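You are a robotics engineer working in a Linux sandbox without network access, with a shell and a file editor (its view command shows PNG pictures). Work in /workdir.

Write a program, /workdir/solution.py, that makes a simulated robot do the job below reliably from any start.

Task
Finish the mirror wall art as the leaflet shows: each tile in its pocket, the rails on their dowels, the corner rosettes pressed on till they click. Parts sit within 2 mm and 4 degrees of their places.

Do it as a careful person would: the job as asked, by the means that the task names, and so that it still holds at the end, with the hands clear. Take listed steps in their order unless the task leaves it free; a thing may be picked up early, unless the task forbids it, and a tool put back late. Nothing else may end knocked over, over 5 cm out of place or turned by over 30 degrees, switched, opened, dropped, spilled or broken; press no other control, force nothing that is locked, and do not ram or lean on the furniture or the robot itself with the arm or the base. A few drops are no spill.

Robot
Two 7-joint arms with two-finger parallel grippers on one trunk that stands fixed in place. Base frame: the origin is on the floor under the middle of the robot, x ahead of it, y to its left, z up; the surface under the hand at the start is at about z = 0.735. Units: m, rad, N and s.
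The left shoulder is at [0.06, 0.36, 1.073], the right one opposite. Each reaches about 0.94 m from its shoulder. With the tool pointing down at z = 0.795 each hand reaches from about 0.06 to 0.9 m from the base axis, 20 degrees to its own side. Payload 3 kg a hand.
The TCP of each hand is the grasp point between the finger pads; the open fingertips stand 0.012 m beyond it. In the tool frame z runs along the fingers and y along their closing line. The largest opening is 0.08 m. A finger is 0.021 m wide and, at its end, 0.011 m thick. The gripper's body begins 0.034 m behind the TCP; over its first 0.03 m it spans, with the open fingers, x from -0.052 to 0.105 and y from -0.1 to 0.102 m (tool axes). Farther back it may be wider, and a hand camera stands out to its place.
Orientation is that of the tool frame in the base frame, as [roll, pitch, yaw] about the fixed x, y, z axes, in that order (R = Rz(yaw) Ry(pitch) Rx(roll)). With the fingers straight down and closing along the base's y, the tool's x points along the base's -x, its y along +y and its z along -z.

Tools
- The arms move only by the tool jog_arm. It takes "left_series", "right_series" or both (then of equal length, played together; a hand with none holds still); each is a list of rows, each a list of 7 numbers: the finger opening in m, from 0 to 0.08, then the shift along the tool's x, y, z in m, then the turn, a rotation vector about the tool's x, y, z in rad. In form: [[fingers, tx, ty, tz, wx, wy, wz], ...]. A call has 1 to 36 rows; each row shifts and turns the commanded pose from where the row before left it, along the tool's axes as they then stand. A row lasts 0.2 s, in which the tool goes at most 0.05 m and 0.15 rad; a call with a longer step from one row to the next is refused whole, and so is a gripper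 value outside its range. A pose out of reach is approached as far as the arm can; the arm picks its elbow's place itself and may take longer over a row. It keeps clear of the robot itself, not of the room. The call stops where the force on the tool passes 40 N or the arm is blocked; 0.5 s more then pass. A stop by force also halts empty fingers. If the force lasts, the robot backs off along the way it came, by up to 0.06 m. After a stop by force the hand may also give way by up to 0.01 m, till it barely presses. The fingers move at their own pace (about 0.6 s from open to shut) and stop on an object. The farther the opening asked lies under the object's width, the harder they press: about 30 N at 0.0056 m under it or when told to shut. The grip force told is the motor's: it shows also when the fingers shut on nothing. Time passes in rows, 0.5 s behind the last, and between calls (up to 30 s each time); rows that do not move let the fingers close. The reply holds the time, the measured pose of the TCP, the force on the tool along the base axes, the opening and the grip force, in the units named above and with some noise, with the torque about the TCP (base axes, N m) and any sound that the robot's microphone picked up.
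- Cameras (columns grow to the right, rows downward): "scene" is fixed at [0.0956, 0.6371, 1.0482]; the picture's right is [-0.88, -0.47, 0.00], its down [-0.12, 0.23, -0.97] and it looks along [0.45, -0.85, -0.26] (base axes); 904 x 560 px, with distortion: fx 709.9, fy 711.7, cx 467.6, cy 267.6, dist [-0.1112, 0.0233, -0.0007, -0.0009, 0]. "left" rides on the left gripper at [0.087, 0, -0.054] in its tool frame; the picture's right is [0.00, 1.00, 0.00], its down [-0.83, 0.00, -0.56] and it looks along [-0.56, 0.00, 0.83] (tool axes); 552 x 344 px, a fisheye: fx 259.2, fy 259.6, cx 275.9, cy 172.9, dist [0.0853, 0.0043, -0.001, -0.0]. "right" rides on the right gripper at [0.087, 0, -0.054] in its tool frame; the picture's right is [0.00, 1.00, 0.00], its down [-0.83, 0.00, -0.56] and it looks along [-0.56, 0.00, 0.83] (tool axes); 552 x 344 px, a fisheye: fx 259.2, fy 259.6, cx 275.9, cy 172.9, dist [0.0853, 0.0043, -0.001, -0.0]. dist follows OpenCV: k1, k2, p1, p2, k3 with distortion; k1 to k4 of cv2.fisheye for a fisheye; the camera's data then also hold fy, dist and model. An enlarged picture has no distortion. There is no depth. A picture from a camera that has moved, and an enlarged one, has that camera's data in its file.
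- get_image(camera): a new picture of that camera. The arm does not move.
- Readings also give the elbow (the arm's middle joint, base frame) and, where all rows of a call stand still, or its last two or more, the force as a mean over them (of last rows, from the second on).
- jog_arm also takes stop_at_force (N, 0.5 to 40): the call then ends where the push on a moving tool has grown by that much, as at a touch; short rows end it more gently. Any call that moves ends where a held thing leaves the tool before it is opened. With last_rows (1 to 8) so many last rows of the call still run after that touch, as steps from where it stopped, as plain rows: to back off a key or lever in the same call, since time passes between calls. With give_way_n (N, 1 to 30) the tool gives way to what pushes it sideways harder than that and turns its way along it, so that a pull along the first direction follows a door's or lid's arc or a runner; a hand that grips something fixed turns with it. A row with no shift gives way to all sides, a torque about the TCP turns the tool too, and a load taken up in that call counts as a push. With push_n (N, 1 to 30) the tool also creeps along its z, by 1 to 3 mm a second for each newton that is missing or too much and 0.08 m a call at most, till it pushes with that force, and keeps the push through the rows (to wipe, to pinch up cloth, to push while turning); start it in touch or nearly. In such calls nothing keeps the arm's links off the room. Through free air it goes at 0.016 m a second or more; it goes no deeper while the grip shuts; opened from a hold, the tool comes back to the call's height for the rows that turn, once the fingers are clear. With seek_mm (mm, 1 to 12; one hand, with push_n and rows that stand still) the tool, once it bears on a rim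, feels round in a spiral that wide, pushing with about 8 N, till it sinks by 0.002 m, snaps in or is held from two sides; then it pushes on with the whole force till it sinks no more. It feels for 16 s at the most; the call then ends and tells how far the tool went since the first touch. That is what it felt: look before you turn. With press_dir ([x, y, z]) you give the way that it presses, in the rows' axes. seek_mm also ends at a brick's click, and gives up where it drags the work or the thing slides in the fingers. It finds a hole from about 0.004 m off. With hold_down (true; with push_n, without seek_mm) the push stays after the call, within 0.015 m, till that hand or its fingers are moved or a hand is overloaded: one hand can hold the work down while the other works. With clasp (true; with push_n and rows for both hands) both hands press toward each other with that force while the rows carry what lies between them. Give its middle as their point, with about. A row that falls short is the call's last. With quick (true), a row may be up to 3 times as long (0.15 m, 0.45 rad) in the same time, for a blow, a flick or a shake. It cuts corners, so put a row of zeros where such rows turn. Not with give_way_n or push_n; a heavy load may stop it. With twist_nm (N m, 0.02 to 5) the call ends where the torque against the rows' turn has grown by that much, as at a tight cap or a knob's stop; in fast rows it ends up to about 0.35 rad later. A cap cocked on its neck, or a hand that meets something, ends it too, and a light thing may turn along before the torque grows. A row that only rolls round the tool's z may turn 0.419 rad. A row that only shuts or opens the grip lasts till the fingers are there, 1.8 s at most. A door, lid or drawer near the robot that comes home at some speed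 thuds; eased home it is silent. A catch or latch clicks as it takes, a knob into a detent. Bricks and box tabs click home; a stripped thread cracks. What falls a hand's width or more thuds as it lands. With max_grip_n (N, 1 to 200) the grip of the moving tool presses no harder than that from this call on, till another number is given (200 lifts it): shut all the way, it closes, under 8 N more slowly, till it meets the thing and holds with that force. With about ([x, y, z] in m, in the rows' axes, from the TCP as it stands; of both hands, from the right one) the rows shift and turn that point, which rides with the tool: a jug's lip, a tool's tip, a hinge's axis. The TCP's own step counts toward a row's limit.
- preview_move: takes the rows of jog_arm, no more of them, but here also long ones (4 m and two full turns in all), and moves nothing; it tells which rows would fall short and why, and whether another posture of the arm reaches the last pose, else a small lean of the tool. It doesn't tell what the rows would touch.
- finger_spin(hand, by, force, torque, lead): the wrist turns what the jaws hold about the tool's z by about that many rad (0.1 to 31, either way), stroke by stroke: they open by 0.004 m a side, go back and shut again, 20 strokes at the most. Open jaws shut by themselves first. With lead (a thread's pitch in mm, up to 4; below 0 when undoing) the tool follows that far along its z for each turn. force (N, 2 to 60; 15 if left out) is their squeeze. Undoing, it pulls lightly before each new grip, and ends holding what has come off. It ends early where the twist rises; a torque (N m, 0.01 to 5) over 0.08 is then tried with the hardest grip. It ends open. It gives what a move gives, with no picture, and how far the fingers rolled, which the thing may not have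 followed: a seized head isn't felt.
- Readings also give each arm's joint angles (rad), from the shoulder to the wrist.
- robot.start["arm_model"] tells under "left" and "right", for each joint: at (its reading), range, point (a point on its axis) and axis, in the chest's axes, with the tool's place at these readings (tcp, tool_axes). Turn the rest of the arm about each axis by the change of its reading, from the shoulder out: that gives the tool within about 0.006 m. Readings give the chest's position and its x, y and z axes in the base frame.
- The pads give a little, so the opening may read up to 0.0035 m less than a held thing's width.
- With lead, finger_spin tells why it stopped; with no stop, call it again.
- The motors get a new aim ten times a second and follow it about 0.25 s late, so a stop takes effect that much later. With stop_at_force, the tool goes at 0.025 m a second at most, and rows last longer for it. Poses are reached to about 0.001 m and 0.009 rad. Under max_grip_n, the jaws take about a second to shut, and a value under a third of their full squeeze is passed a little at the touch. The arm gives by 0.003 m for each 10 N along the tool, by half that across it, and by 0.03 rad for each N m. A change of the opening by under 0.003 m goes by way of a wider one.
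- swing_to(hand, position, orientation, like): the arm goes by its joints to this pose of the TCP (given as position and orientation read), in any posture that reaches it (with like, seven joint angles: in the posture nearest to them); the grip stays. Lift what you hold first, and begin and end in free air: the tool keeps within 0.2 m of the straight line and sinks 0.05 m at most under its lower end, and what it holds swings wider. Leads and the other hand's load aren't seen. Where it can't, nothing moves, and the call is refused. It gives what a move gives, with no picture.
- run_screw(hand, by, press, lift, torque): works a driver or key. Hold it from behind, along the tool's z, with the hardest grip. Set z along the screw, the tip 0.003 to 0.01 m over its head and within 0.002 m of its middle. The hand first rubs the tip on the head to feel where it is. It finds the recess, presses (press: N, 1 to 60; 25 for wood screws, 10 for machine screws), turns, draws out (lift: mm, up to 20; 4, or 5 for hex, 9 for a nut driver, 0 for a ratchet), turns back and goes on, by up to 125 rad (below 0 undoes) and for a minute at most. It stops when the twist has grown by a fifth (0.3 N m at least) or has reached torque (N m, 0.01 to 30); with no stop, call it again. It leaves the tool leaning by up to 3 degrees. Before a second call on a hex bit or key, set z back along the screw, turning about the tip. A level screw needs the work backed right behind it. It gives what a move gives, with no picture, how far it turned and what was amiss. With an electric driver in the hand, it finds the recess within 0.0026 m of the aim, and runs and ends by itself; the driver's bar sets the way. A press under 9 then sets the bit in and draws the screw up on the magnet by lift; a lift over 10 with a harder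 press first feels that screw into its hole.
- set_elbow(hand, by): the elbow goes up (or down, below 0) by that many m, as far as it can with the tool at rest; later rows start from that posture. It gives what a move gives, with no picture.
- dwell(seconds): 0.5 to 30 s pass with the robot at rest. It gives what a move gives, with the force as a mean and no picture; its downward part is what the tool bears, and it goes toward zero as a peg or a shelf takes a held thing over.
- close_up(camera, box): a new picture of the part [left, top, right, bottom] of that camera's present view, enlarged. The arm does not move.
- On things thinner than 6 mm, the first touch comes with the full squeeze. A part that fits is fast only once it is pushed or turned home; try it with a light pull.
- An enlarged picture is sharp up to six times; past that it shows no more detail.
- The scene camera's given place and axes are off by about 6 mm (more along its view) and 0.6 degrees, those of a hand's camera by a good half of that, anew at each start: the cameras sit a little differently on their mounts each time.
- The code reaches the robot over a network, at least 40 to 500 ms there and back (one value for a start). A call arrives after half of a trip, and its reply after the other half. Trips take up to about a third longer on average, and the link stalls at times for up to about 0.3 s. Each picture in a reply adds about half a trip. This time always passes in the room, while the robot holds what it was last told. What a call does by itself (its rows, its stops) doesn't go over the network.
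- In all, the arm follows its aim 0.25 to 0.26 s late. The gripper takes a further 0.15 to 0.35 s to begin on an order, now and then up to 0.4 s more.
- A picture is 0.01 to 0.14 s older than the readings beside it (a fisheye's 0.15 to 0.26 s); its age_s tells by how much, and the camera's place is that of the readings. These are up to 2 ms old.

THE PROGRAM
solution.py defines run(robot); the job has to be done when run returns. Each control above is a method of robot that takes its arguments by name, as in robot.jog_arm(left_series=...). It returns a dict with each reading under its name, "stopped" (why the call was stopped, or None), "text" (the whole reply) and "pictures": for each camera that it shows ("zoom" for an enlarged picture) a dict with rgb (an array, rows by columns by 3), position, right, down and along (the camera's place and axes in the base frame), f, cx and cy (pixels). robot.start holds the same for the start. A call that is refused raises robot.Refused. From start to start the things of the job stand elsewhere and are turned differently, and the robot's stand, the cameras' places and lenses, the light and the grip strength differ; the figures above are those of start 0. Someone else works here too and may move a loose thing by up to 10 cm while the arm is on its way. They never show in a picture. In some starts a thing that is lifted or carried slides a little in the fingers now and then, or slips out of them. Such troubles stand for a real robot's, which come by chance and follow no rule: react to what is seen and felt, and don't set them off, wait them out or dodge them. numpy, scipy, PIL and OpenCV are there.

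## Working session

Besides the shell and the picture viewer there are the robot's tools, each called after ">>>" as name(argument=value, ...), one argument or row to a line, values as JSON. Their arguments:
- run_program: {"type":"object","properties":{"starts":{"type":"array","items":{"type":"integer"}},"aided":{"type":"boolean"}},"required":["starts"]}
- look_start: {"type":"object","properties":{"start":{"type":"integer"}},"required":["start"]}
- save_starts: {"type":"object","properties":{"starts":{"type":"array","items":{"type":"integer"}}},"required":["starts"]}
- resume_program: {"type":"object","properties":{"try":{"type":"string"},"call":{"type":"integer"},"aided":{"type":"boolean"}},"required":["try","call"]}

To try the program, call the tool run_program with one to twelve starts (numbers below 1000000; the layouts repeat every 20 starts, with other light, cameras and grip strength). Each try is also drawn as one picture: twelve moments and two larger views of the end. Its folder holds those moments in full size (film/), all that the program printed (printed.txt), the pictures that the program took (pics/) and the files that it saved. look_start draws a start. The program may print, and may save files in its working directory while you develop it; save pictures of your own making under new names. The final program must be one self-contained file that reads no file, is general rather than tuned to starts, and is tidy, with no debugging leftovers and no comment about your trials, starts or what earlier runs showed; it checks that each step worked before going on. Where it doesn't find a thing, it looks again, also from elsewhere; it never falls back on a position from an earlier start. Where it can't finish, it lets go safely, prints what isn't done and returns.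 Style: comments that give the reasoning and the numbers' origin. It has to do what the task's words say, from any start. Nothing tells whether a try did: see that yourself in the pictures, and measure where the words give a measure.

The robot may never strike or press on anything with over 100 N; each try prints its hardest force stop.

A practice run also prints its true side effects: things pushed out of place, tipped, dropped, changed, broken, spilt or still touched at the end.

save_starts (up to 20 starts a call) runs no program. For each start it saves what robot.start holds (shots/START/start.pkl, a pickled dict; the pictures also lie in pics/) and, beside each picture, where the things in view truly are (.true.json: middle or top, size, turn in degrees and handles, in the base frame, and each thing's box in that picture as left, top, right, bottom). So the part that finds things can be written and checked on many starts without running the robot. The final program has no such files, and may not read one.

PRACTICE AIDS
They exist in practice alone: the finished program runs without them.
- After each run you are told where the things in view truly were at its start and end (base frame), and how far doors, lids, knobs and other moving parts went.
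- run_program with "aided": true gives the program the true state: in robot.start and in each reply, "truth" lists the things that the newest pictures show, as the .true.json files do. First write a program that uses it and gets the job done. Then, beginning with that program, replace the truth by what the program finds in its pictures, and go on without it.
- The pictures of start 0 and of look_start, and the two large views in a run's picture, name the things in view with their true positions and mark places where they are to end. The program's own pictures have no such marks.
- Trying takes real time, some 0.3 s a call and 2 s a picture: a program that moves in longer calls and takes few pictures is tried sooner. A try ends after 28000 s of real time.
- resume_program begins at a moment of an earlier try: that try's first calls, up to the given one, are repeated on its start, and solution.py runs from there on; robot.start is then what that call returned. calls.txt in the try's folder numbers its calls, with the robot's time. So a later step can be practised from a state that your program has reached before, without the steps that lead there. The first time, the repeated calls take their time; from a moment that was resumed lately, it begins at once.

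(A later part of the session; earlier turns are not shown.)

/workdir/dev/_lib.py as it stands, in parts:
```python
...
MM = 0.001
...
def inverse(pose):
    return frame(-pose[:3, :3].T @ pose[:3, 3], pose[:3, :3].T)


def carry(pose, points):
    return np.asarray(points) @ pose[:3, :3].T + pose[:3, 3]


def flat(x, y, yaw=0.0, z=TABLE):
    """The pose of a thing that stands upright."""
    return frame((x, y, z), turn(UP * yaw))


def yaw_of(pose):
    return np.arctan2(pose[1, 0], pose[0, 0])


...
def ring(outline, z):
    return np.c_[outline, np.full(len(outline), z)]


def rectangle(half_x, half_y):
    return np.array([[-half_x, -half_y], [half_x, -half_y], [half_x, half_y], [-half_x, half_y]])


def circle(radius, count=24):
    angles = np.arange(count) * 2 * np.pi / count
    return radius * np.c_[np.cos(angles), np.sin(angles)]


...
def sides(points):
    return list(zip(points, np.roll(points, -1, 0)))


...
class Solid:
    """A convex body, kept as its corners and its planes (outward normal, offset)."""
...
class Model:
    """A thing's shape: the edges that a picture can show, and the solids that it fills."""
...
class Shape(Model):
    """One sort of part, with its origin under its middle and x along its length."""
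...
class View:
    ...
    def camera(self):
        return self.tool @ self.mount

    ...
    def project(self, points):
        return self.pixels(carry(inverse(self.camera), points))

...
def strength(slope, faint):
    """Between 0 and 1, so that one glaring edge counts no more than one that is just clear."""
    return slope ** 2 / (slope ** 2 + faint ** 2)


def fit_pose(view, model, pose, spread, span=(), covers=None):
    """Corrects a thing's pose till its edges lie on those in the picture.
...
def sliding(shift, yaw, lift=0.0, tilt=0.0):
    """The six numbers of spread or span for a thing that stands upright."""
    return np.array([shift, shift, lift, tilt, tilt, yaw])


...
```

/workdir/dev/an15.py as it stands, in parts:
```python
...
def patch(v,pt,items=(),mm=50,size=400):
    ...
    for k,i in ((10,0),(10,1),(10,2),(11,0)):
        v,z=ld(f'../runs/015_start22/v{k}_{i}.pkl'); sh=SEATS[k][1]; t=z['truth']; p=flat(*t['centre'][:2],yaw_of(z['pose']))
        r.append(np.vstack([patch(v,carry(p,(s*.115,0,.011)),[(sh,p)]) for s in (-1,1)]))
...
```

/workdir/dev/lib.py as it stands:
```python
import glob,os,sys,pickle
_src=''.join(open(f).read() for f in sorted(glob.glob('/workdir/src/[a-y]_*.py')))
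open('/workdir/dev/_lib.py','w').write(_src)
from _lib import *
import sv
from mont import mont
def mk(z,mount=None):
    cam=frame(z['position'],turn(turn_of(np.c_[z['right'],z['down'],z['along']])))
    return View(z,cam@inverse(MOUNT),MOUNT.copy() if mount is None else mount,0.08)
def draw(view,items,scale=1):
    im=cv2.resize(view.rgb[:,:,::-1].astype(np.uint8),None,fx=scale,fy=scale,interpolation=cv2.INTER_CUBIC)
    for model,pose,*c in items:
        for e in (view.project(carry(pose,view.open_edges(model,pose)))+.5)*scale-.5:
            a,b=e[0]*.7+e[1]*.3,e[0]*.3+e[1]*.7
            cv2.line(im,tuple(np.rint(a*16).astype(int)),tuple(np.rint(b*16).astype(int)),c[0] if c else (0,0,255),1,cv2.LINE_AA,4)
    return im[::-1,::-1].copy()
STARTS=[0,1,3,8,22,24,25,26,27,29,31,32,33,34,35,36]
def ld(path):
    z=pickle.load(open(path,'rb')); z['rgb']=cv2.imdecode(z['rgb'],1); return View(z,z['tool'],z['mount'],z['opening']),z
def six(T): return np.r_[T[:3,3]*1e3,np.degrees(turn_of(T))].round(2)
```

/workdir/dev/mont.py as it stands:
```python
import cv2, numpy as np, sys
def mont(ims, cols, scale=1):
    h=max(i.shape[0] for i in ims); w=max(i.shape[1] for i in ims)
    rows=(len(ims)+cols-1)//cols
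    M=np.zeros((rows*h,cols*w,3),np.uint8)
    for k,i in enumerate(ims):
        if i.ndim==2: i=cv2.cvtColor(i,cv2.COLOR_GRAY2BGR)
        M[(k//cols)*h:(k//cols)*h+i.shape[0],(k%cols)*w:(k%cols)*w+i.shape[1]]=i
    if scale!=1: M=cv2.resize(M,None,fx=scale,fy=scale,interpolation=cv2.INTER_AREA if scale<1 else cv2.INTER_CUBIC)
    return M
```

View /workdir/dev/t.png

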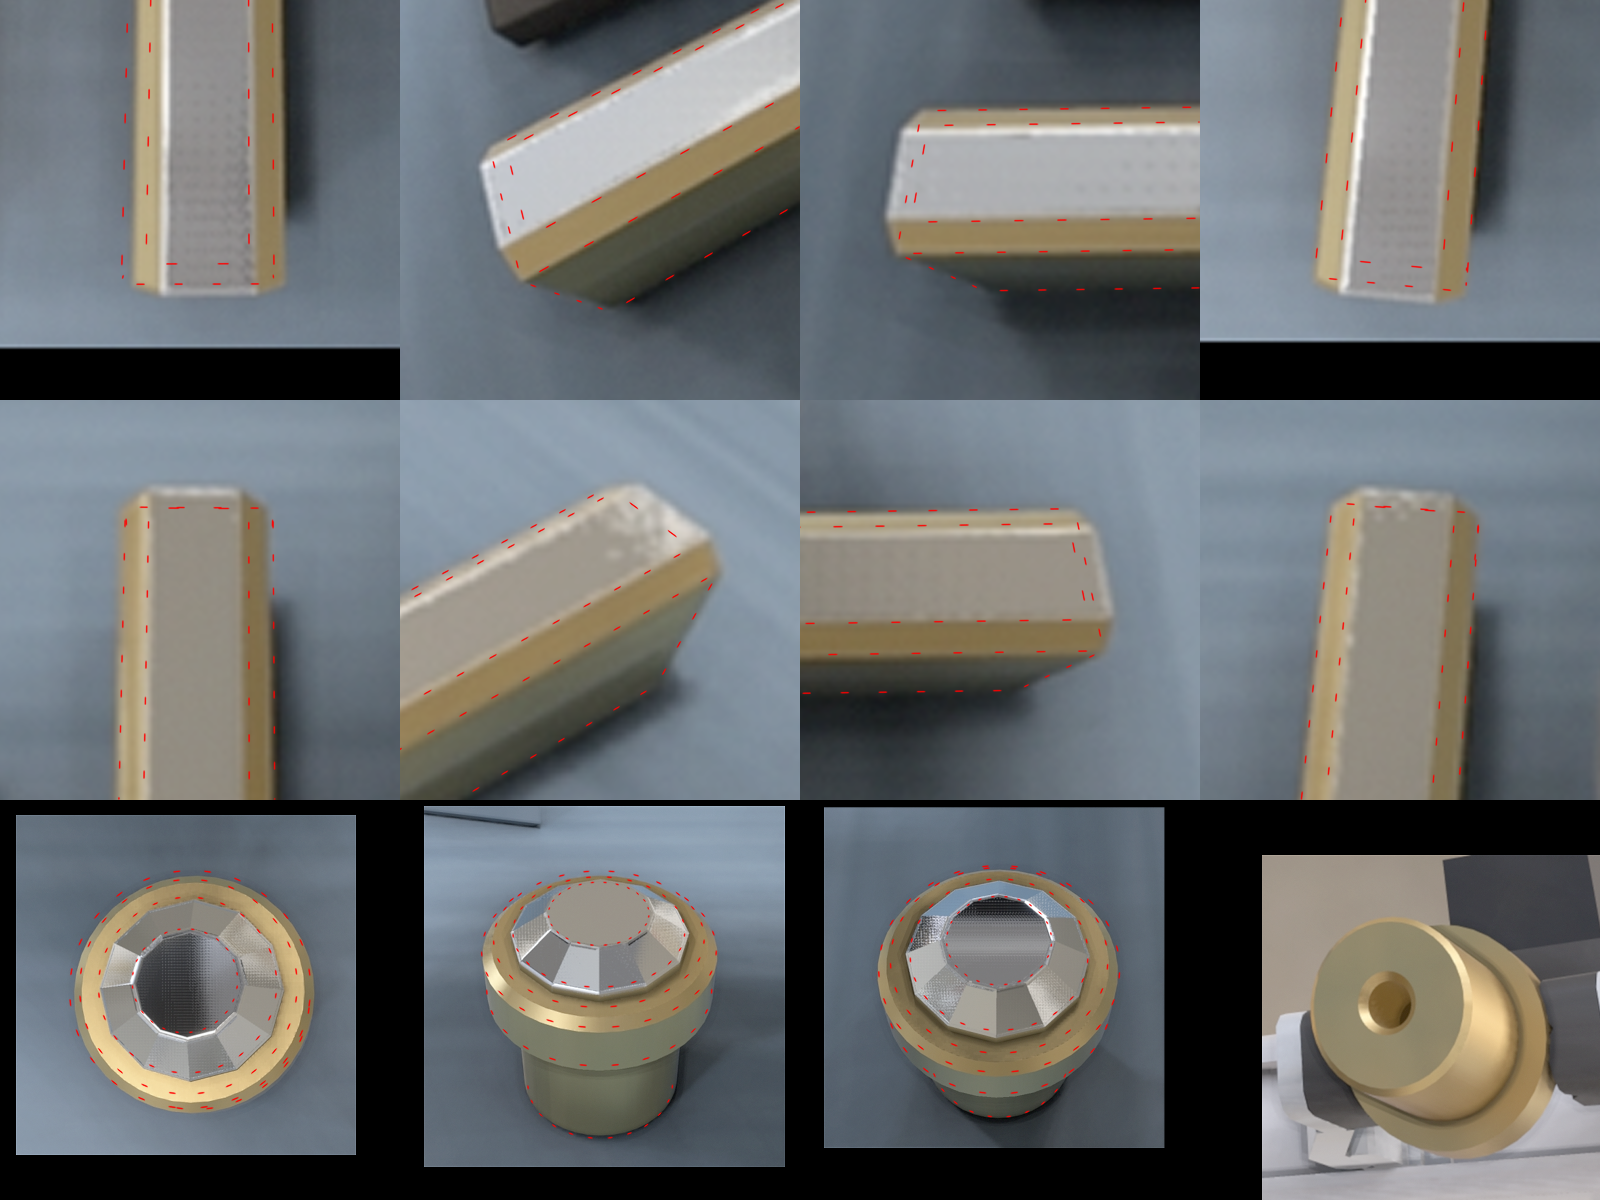

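```bash
cd /workdir/dev; cat > an15b.py <<'E'
from lib import *
from an15 import patch
def rail(x,L):
    z0,h1,w2,h2,dl=x
    rings=[ring(rectangle(L/2+dl,9),z0),ring(rectangle(L/2+dl,9),h1),ring(rectangle(L/2+dl,w2),h2)]
    lines=[l for r in rings for l in sides(r*MM)]
    lines=[l for i,l in enumerate(lines) if i not in (5,7)]+list(zip(rings[0]*MM,rings[1]*MM))+list(zip(rings[1]*MM,rings[2]*MM))
    return Model(lines,[Solid(np.vstack(rings)*MM)],5)
def ros(x):
    z0,r0,ha,hb,rc,hc,rg,hg,rt,ht=x
    layers=[[(r0,z0),(r0,ha)],[(18,ha),(18,hb),(rc,hc)],[(rg,hg),(rt,ht)]]
    return Shape('rosette','r','gold',36,[[ring(circle(r),z) for r,z in l] for l in layers],0,5)
def load(k):
    o=[]
    for i in range(3):
        v,z=ld(f'../runs/015_start22/v{k}_{i}.pkl'); o.append((v,z))
    return o
V={k:load(k) for k in (10,11,12,14)}
def sc(model,k,show=False):
    z=V[k][1][1]; p=flat(*z['truth']['centre'][:2],yaw_of(z['pose'])); ms=[];ps=[]
    for v,z in V[k]:
        a,m=fit_pose(v,model,p,sliding(.002,.01*(k!=14),1e-5),sliding(.002,0)); ms.append(m); ps.append(a[:2,3]*1e3)
    ps=np.array(ps)
    if show: print(k,np.round(ms,2),ps.round(2).tolist(),z['truth']['centre'])
    return np.mean(ms)-.05*ps.std(0).sum()
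def opt(f,x):
    x=np.array(x,float); best=f(x)
    for st in (1,.5,.25,.1):
        for it in range(2):
            for i in range(len(x)):
                for sg in (1,-1):
                    while True:
                        y=x.copy(); y[i]+=sg*st; s=f(y)
                        if s>best: x,best=y,s
                        else: break
        print(x,best)
    return x
x=opt(lambda x:sc(rail(x,243),10)+sc(rail(x,243),11)+sc(rail(x,163),12),[0.5,19,5.5,22,0])
for k,L in ((10,243),(11,243),(12,163)): sc(rail(x,L),k,True)
y=opt(lambda x:sc(ros(x),14),[1,13,24,31,16,33,13,34.5,7.5,38]); sc(ros(y),14,True)
r=[]
for k,i in ((10,0),(10,1),(10,2),(11,0)):
    v,z=V[k][i]; t=z['truth']; p=flat(*t['centre'][:2],yaw_of(z['pose'])); sh=rail(x,243); p,_=fit_pose(v,sh,p,sliding(.002,.01,1e-5),sliding(.002,0))
    r.append(np.vstack([patch(v,carry(p,(s*.115,0,.011)),[(sh,p)]) for s in (-1,1)]))
top=np.hstack(r); r=[]
for i in range(3):
    v,z=V[14][i]; t=z['truth']; p,_=fit_pose(v,ros(y),flat(*t['centre'][:2]),sliding(.002,0,1e-5),sliding(.002,0)); r.append(patch(v,carry(p,(0,0,.02)),[(ros(y),p)],mm=50))
v,z=ld('../runs/015_start22/f10.pkl'); r.append(cv2.resize(v.rgb.astype(np.uint8)[::-1,::-1,::-1],(400,400)))
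cv2.imwrite('t.png',np.vstack([top,np.hstack(r)]))
E
time python3 an15b.py
```

```text
[ 1.5 19.   5.5 22.   0. ] 2.6234334044515224
[ 1.5 19.   5.5 22.   0. ] 2.6234334044515224
[ 1.75 19.25  5.5  22.    0.  ] 2.623659907359463
[ 1.75 19.25  5.4  21.9   0.  ] 2.6311018409240323
10 [0.93 0.9  0.92] [[531.91, -424.47], [532.08, -424.55], [532.04, -424.3]] [0.532, -0.424, 0.746]
11 [0.91 0.9  0.9 ] [[566.61, -473.09], [566.37, -473.23], [566.35, -473.13]] [0.567, -0.473, 0.746]
12 [0.93 0.93 0.88] [[545.58, -556.14], [544.11, -554.25], [545.96, -555.98]] [0.546, -0.556, 0.746]
[ 0.  13.  23.  31.  16.  34.  13.  33.5  7.5 39. ] 0.5222978597386833
[ 0.  13.  23.  31.  16.  34.  13.  33.5  7.5 39. ] 0.5222978597386833
[ 0.25 13.   23.25 31.25 16.   34.   13.   33.5   7.5  39.  ] 0.5506914667228352
[ 0.25 13.   23.25 31.25 16.1  33.9  13.   33.5   7.5  39.  ] 0.5644793278860599
14 [0.63 0.48 0.64] [[638.38, 23.46], [638.79, 23.85], [638.79, 23.72]] [0.639, 0.024, 0.754]
real	0m35.152s
user	0m34.671s
sys	0m0.303s
```

View /workdir/dev/t.png

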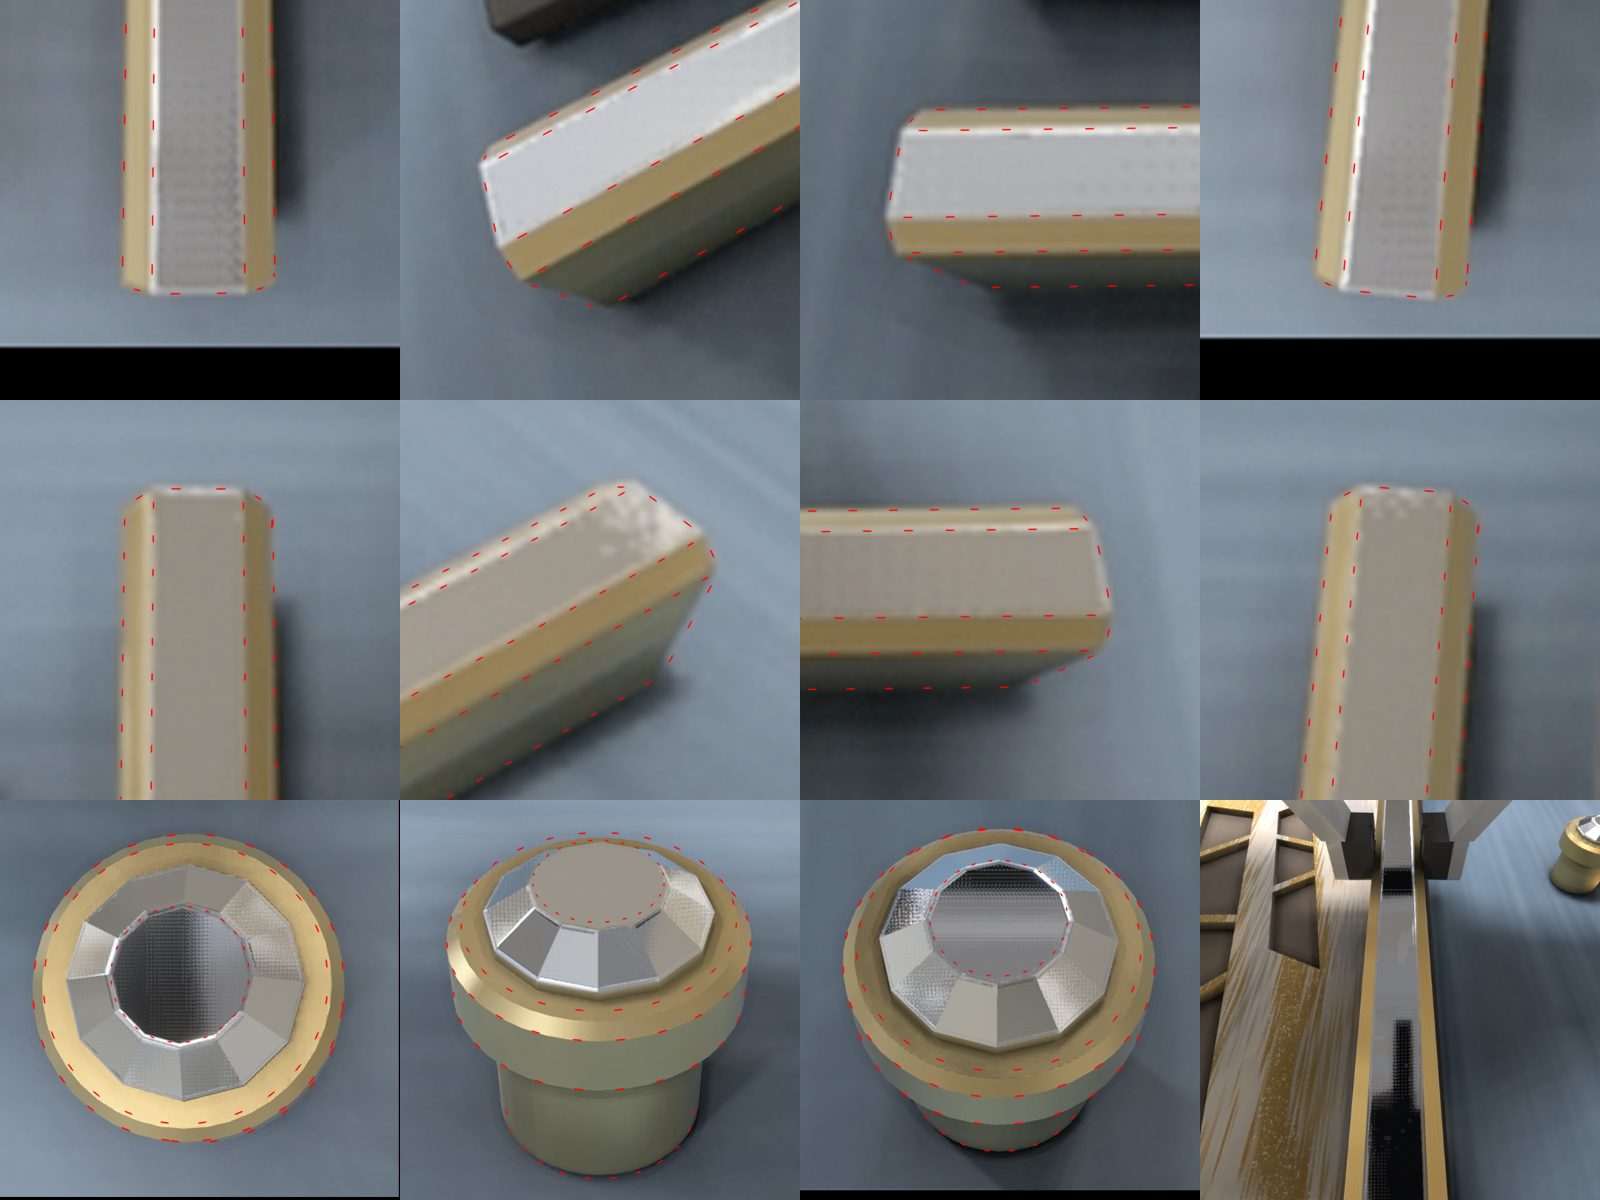

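```bash
cd /workdir/dev; cat > an15c.py <<'E'
from lib import *
V=[ld(f'../runs/015_start22/v14_{i}.pkl')[0] for i in range(3)]
c=flat(.63865,.0237)
rs=np.arange(5,20,.1); hs=np.arange(-1,41,.1); out=[]
for v in V:
    eye=carry(inverse(c),v.camera[:3,3]); a0=np.arctan2(eye[1],eye[0])
    g=np.hypot(*[np.linalg.norm(cv2.Sobel(v.tone,cv2.CV_32F,*o,scale=1/8),axis=2) for o in ((1,0),(0,1))])
    ang=a0+np.linspace(-1.3,1.3,40)
    R_,H_,A_=np.meshgrid(rs,hs,ang)
    P=np.stack([R_*np.cos(A_),R_*np.sin(A_),H_],-1)*MM
    px=v.project(carry(c,P)).astype(np.float32)
    s=cv2.remap(strength(g,3.),px.reshape(len(hs),-1,2),None,cv2.INTER_LINEAR).reshape(R_.shape).mean(2); out.append(s)
m=np.minimum(out[1],out[2])*.5+np.mean(out,0)*.5
pk=(m==ndimage.maximum_filter(m,11))&(m>.3)
for i,j in np.argwhere(pk): print(round(rs[j],1),round(hs[i],1),round(m[i,j],2),[round(float(o[i,j]),2) for o in out])
E
python3 an15c.py
```

```text
13.0 0.4 0.73 [0.33, 0.81, 0.8]
13.3 1.7 0.72 [0.28, 0.87, 0.8]
14.8 3.9 0.61 [0.43, 0.75, 0.62]
5.1 6.9 0.35 [0.42, 0.4, 0.32]
16.8 7.9 0.36 [0.38, 0.36, 0.36]
5.0 8.6 0.32 [0.55, 0.32, 0.27]
6.2 9.8 0.31 [0.23, 0.32, 0.34]
10.8 13.8 0.31 [0.29, 0.34, 0.3]
11.9 16.4 0.36 [0.61, 0.3, 0.32]
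5.9 18.6 0.51 [0.7, 0.45, 0.52]
7.2 20.0 0.46 [0.3, 0.44, 0.69]
16.8 20.1 0.38 [0.25, 0.38, 0.55]
8.4 21.2 0.43 [0.19, 0.41, 0.77]
17.1 21.3 0.44 [0.22, 0.46, 0.57]
9.2 22.1 0.44 [0.24, 0.41, 0.78]
17.9 23.4 0.8 [0.58, 0.87, 0.83]
10.8 23.7 0.4 [0.27, 0.41, 0.49]
7.7 24.0 0.39 [0.28, 0.42, 0.42]
11.6 24.6 0.41 [0.33, 0.41, 0.5]
13.0 26.1 0.36 [0.8, 0.42, 0.23]
7.0 26.4 0.42 [0.73, 0.83, 0.24]
10.2 26.5 0.47 [0.29, 0.44, 0.81]
13.9 27.0 0.37 [0.39, 0.43, 0.34]
7.9 27.1 0.41 [0.33, 0.8, 0.33]
6.9 27.5 0.44 [0.77, 0.79, 0.28]
7.1 28.3 0.45 [0.77, 0.74, 0.29]
16.6 28.3 0.33 [0.89, 0.19, 0.34]
8.1 28.7 0.41 [0.3, 0.72, 0.37]
7.1 29.0 0.45 [0.82, 0.59, 0.32]
13.2 29.5 0.46 [0.91, 0.31, 0.59]
9.0 30.0 0.42 [0.25, 0.65, 0.41]
11.2 30.1 0.71 [0.29, 0.82, 0.79]
7.1 30.6 0.31 [0.84, 0.18, 0.31]
18.0 31.6 0.85 [0.65, 0.9, 0.88]
7.1 31.7 0.32 [0.8, 0.2, 0.34]
6.9 32.8 0.32 [0.72, 0.2, 0.36]
7.5 33.1 0.32 [0.86, 0.18, 0.35]
16.5 33.1 0.61 [0.62, 0.64, 0.6]
7.1 34.1 0.34 [0.83, 0.2, 0.4]
13.4 34.6 0.91 [0.82, 0.95, 0.92]
16.7 35.3 0.31 [0.61, 0.3, 0.24]
16.8 36.0 0.32 [0.59, 0.41, 0.23]
19.9 36.5 0.31 [0.11, 0.34, 0.35]
17.9 36.7 0.35 [0.28, 0.4, 0.36]
11.7 37.3 0.31 [0.28, 0.33, 0.32]
7.5 37.4 0.81 [0.83, 0.79, 0.84]
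10.8 37.5 0.32 [0.28, 0.33, 0.33]
10.0 37.7 0.32 [0.25, 0.33, 0.34]
18.4 37.8 0.35 [0.44, 0.44, 0.3]
13.5 37.9 0.46 [0.69, 0.4, 0.49]
16.2 38.2 0.46 [0.28, 0.58, 0.47]
11.5 38.3 0.31 [0.27, 0.36, 0.31]
7.9 38.5 0.83 [0.82, 0.87, 0.81]
10.6 38.6 0.33 [0.28, 0.36, 0.34]
13.5 39.1 0.46 [0.64, 0.41, 0.46]
17.1 39.6 0.42 [0.54, 0.39, 0.41]
11.8 39.7 0.32 [0.25, 0.39, 0.33]
14.1 40.9 0.45 [0.62, 0.41, 0.43]
```

```bash
cd /workdir/dev; cat st.py sv.py cal.py | cut -c1-260; python3 - <<'E'
import pickle,numpy as np
s=pickle.load(open('../shots/0/start.pkl','rb'))
np.set_printoptions(precision=3,suppress=True)
for side in ('left','right'):
    m=s['arm_model'][side]
    for k in m: print(side,k,np.round(m[k],3).tolist())
print([k for k in s])
E
head -c 1500 ../runs/015_start22/calls.txt
```

```text
from lib import *
import time
CAL=pickle.load(open('cal.pkl','rb'))
def tname(t):
    if 'tile' in t['name']: return f"{t['name'].split()[0]} tile {t['size'][0]*1e3:.0f} x {t['size'][1]*1e3:.0f}"
    if 'rail' in t['name']: return t['name'].split()[0]+' rail'
    return 'rosette' if 'rosette' in t['name'] else t['name']
def px(P): return np.rint(np.c_[(0.55-P[:,1])/CELL,(1.1-P[:,0])/CELL]).astype(np.int32)
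def plan_picture(room,panel,things):
    im=np.zeros(room.bare.shape+(3,),np.uint8); im[room.seen]=60; im[room.bare]=(140,110,80); im=im[::-1,::-1].copy()
    for so in room.leaflets+[room.wall]+[x.at(panel) for x in PANEL.solids]: cv2.polylines(im,[cv2.convexHull(px(so.corners))],True,(0,255,255))
    for t in things:
        for so in t.solids: cv2.polylines(im,[cv2.convexHull(px(so.corners))],True,(0,255,0) if t.match>.45 else (0,0,255))
        nm=t.shape.name.replace(' tile ','').split(' x')[0] if t.shape else '?'
        cv2.putText(im,f"{nm[0]}{nm[-2:]} {t.match*100:.0f}",tuple(px(t.spot[None])[0]+[-20,-14]),0,.4,(255,255,255))
    return im[80:620]
if __name__=='__main__':
  ims=[]
  for s in map(int,sys.argv[1:]):
    d=sv.load(s); mount,panel=CAL[s]; t0=time.time()
    V=[mk(d[f's{k}'],mount if d[f's{k}']['hand']=='right' else None) for k in range(6)]
    room=Room(V); g=room.panel_guess(); room.find_leaflets(panel); t1=time.time()
    th=find_things(V,room,panel,SHAPES)
    o=[]
    for t in sv.truth(s):
        if 'panel' in t['name']: continue
        k=min(th,key=lambda x:apart(x.spot,t['centre'])); e=apart(k.spot,t['centre'])
        if e>0.008 or not k.shape or k.shape.name!=tname(t): o.append(f"{tname(t)}: {e*1e3:.0f}mm {[(round(m,2),sh.name) for m,sh,_ in k.guesses[:3]]}")
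    print(s,'front %.3f end %.3f level %.2f'%(room.front,room.end,room.level),'panel err',round(apart(g[:3,3],panel[:3,3])*1e3,1),round(np.degrees(wrap(2*(yaw_of(g)-yaw_of(panel)))/2),1),len(th),round(t1-t0,1),round(time.time()-t1,1)); [print('    ',x) for x i
    ims.append(plan_picture(room,panel,th))
  cv2.imwrite('t.png',mont(ims,2))
import pickle,numpy as np,cv2,glob,sys,json
from mont import mont
def load(s):
    d=pickle.load(open(sorted(glob.glob(f'/workdir/runs/*_start{s}/survey.pkl'))[-1],'rb'))
    for z in d.values(): z['rgb']=cv2.imdecode(z['rgb'],1)
    return d
def truth(s):
    T={}
    for c in ('scene','left','right'):
        for t in json.load(open(f'/workdir/shots/{s%20}/pics/000_{c}.true.json'))['things']: T[(t['name'],tuple(t['centre']))]=t
    return list(T.values())
def ortho(z,Z=0.735,res=0.0015):
    X,Y=np.meshgrid(np.arange(1.1,0.1,-res),np.arange(0.5,-0.85,-res),indexing='ij')
    q=(np.stack([X,Y,np.full_like(X,Z)],-1)-z['position'])@np.c_[z['right'],z['down'],z['along']]
    u=(z['cx']-.5+z['f']*q[...,0]/q[...,2]).astype(np.float32); v=(z['cy']-.5+z['f']*q[...,1]/q[...,2]).astype(np.float32)
    ok=(u>0)&(u<551)&(v>0)&(v<z['cy']+0.26*z['f'])&(q[...,2]>0)
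    return cv2.remap(z['rgb'],u,v,cv2.INTER_LINEAR),ok,np.hypot(X-z['position'][0],Y-z['position'][1])
def mosaic(d,res=0.0015):
    O=[ortho(z,res=res) for n,z in d.items() if n[0]=='s']; k=np.argmin([np.where(o[1],o[2],9) for o in O],0)
    M=np.take_along_axis(np.array([o[0]*o[1][...,None] for o in O]),k[None,...,None],0)[0][...,::-1].copy()
    for x in np.arange(.2,1.1,.2): cv2.line(M,(0,int((1.1-x)/res)),(12,int((1.1-x)/res)),(0,255,255),2)
    for y in np.arange(-.8,.5,.2): cv2.line(M,(int((.5-y)/res),0),(int((.5-y)/res),12),(0,255,255),2)
    return M
if __name__=='__main__':
    cv2.imwrite('/workdir/dev/t.png',mont([mosaic(load(int(s))) for s in sys.argv[1:]],2))
    d=load(int(sys.argv[-1])); cv2.imwrite('/workdir/dev/t2.png',mont([z['rgb'][::-1,::-1,::-1] for z in d.values()],5,0.7))
from lib import *
import time
ims=[];CAL={}
for s in STARTS:
    d=sv.load(s); t=[t for t in sv.truth(s) if 'panel' in t['name']][0]
    V=[mk(d[f'c{k}']) for k in range(4)]
    t0=time.time(); out=[]
    P=flat(*t['centre'][:2],np.radians(t['yaw']))
    r=[fit_pose(v,PANEL,P,sliding(.01,.05,.01,.02),sliding(.015,.03,.012)) for v in V]
    mount,panel,res=calibrate([(v,p) for v,(p,m) in zip(V,r)])
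    CAL[s]=mount,panel
    e=inverse(MOUNT)@mount
    print(s,[round(m,2) for p,m in r],'res',round(res,2),'panel',np.round((panel-P)[:3,3]*1e3,2),round(np.degrees(wrap(yaw_of(panel)-yaw_of(P))),2),'mount',np.round(e[:3,3]*1e3,1),np.round(turn_of(e)*1e3,1),round(time.time()-t0,1))
pickle.dump(CAL,open('cal.pkl','wb'))
left at [-0.167, -0.36, 0.839, 2.387, 0.312, 1.023, 0.474]
left range [[-2.862, 2.862], [-1.728, 1.728], [-2.862, 2.862], [0.105, 3.037], [-2.862, 2.862], [-0.576, 3.124], [-3.648, 2.077]]
left point [[0.06, 0.36, 0.0], [0.06, 0.36, 0.0], [-0.05, 0.342, 0.296], [0.011, 0.29, 0.315], [0.328, 0.099, 0.182], [0.328, 0.099, 0.182], [0.406, 0.059, 0.075]]
left axis [[0.0, 0.0, -1.0], [-0.166, 0.986, 0.0], [0.347, 0.058, -0.936], [0.576, 0.774, 0.262], [-0.76, 0.389, 0.521], [0.456, 0.89, 0.0], [-0.0, 0.0, 1.0]]
1 3.5 s jog_arm
2 5.8 s jog_arm
3 6.0 s close_up
4 11.1 s jog_arm
5 11.3 s close_up
6 15.7 s jog_arm
7 15.9 s close_up
8 20.3 s jog_arm
9 20.5 s close_up
10 24.5 s jog_arm
11 26.8 s jog_arm
12 27.1 s close_up
13 31.2 s jog_arm
14 31.4 s close_up
15 34.3 s jog_arm
16 34.6 s close_up
17 39.0 s jog_arm
18 41.4 s jog_arm
19 43.1 s jog_arm
20 45.0 s jog_arm
21 45.2 s close_up
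22 49.4 s jog_arm
23 49.6 s close_up
24 51.5 s jog_arm
25 52.9 s jog_arm
26 54.4 s jog_arm
27 55.9 s jog_arm
28 57.5 s jog_arm
29 59.0 s jog_arm
30 60.5 s jog_arm
31 62.0 s jog_arm
32 64.2 s jog_arm
33 65.7 s jog_arm
34 65.9 s close_up
35 67.6 s jog_arm
36 71.7 s jog_arm
37 71.9 s close_up
38 75.8 s jog_arm
39 76.0 s close_up
40 78.9 s jog_arm
41 79.1 s close_up
42 83.6 s jog_arm
43 86.1 s jog_arm
44 87.8 s jog_arm
45 89.8 s jog_arm
46 90.0 s close_up
47 94.1 s jog_arm
48 94.3 s close_up
49 96.2 s jog_arm
50 97.5 s jog_arm
51 99.0 s jog_arm
52 100.6 s jog_arm
53 102.1 s jog_arm
54 103.5 s jog_arm
55 105.2 s jog_arm
56 106.8 s jog_arm
57 107.0 s close_up
58 108.7 s jog_arm
59 112.8 s jog_arm
60 113.0 s close_up
61 114.9 s jog_arm
62 115.1 s close_up
63 119.2 s jog_arm
64 119.4 s close_up
65 123.4 s jog_arm
66 124.5 s jog_arm
67 126.5 s jog_arm
68 128.4 s jog_arm
69 128.6 s close_up
70 134.1 s jog_arm
71 138.2 s jog_arm
72 138.4 s close_up
73 142.3 s jog_arm
74 145.2 s jog_arm
75 148.1 s jog_arm
76 148.3 s close_up
77 150.2 s jog_arm
78 151.5 s jog_arm
79 153.1 s jog_arm
80 154.6 s jog_arm
81 156.1 s jog_arm
82Traceback (most recent call last):
  File "<stdin>", line 6, in <module>
    return _wrapfunc(a, 'round', decimals=decimals, out=out)
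    return _wrapit(obj, method, *args, **kwds)
    result = getattr(arr, method)(*args, **kwds)
numpy._core._exceptions._UFuncOutputCastingError: Cannot cast ufunc 'multiply' output from dtype('float64') to dtype('bool') with casting rule 'same_kind'
```

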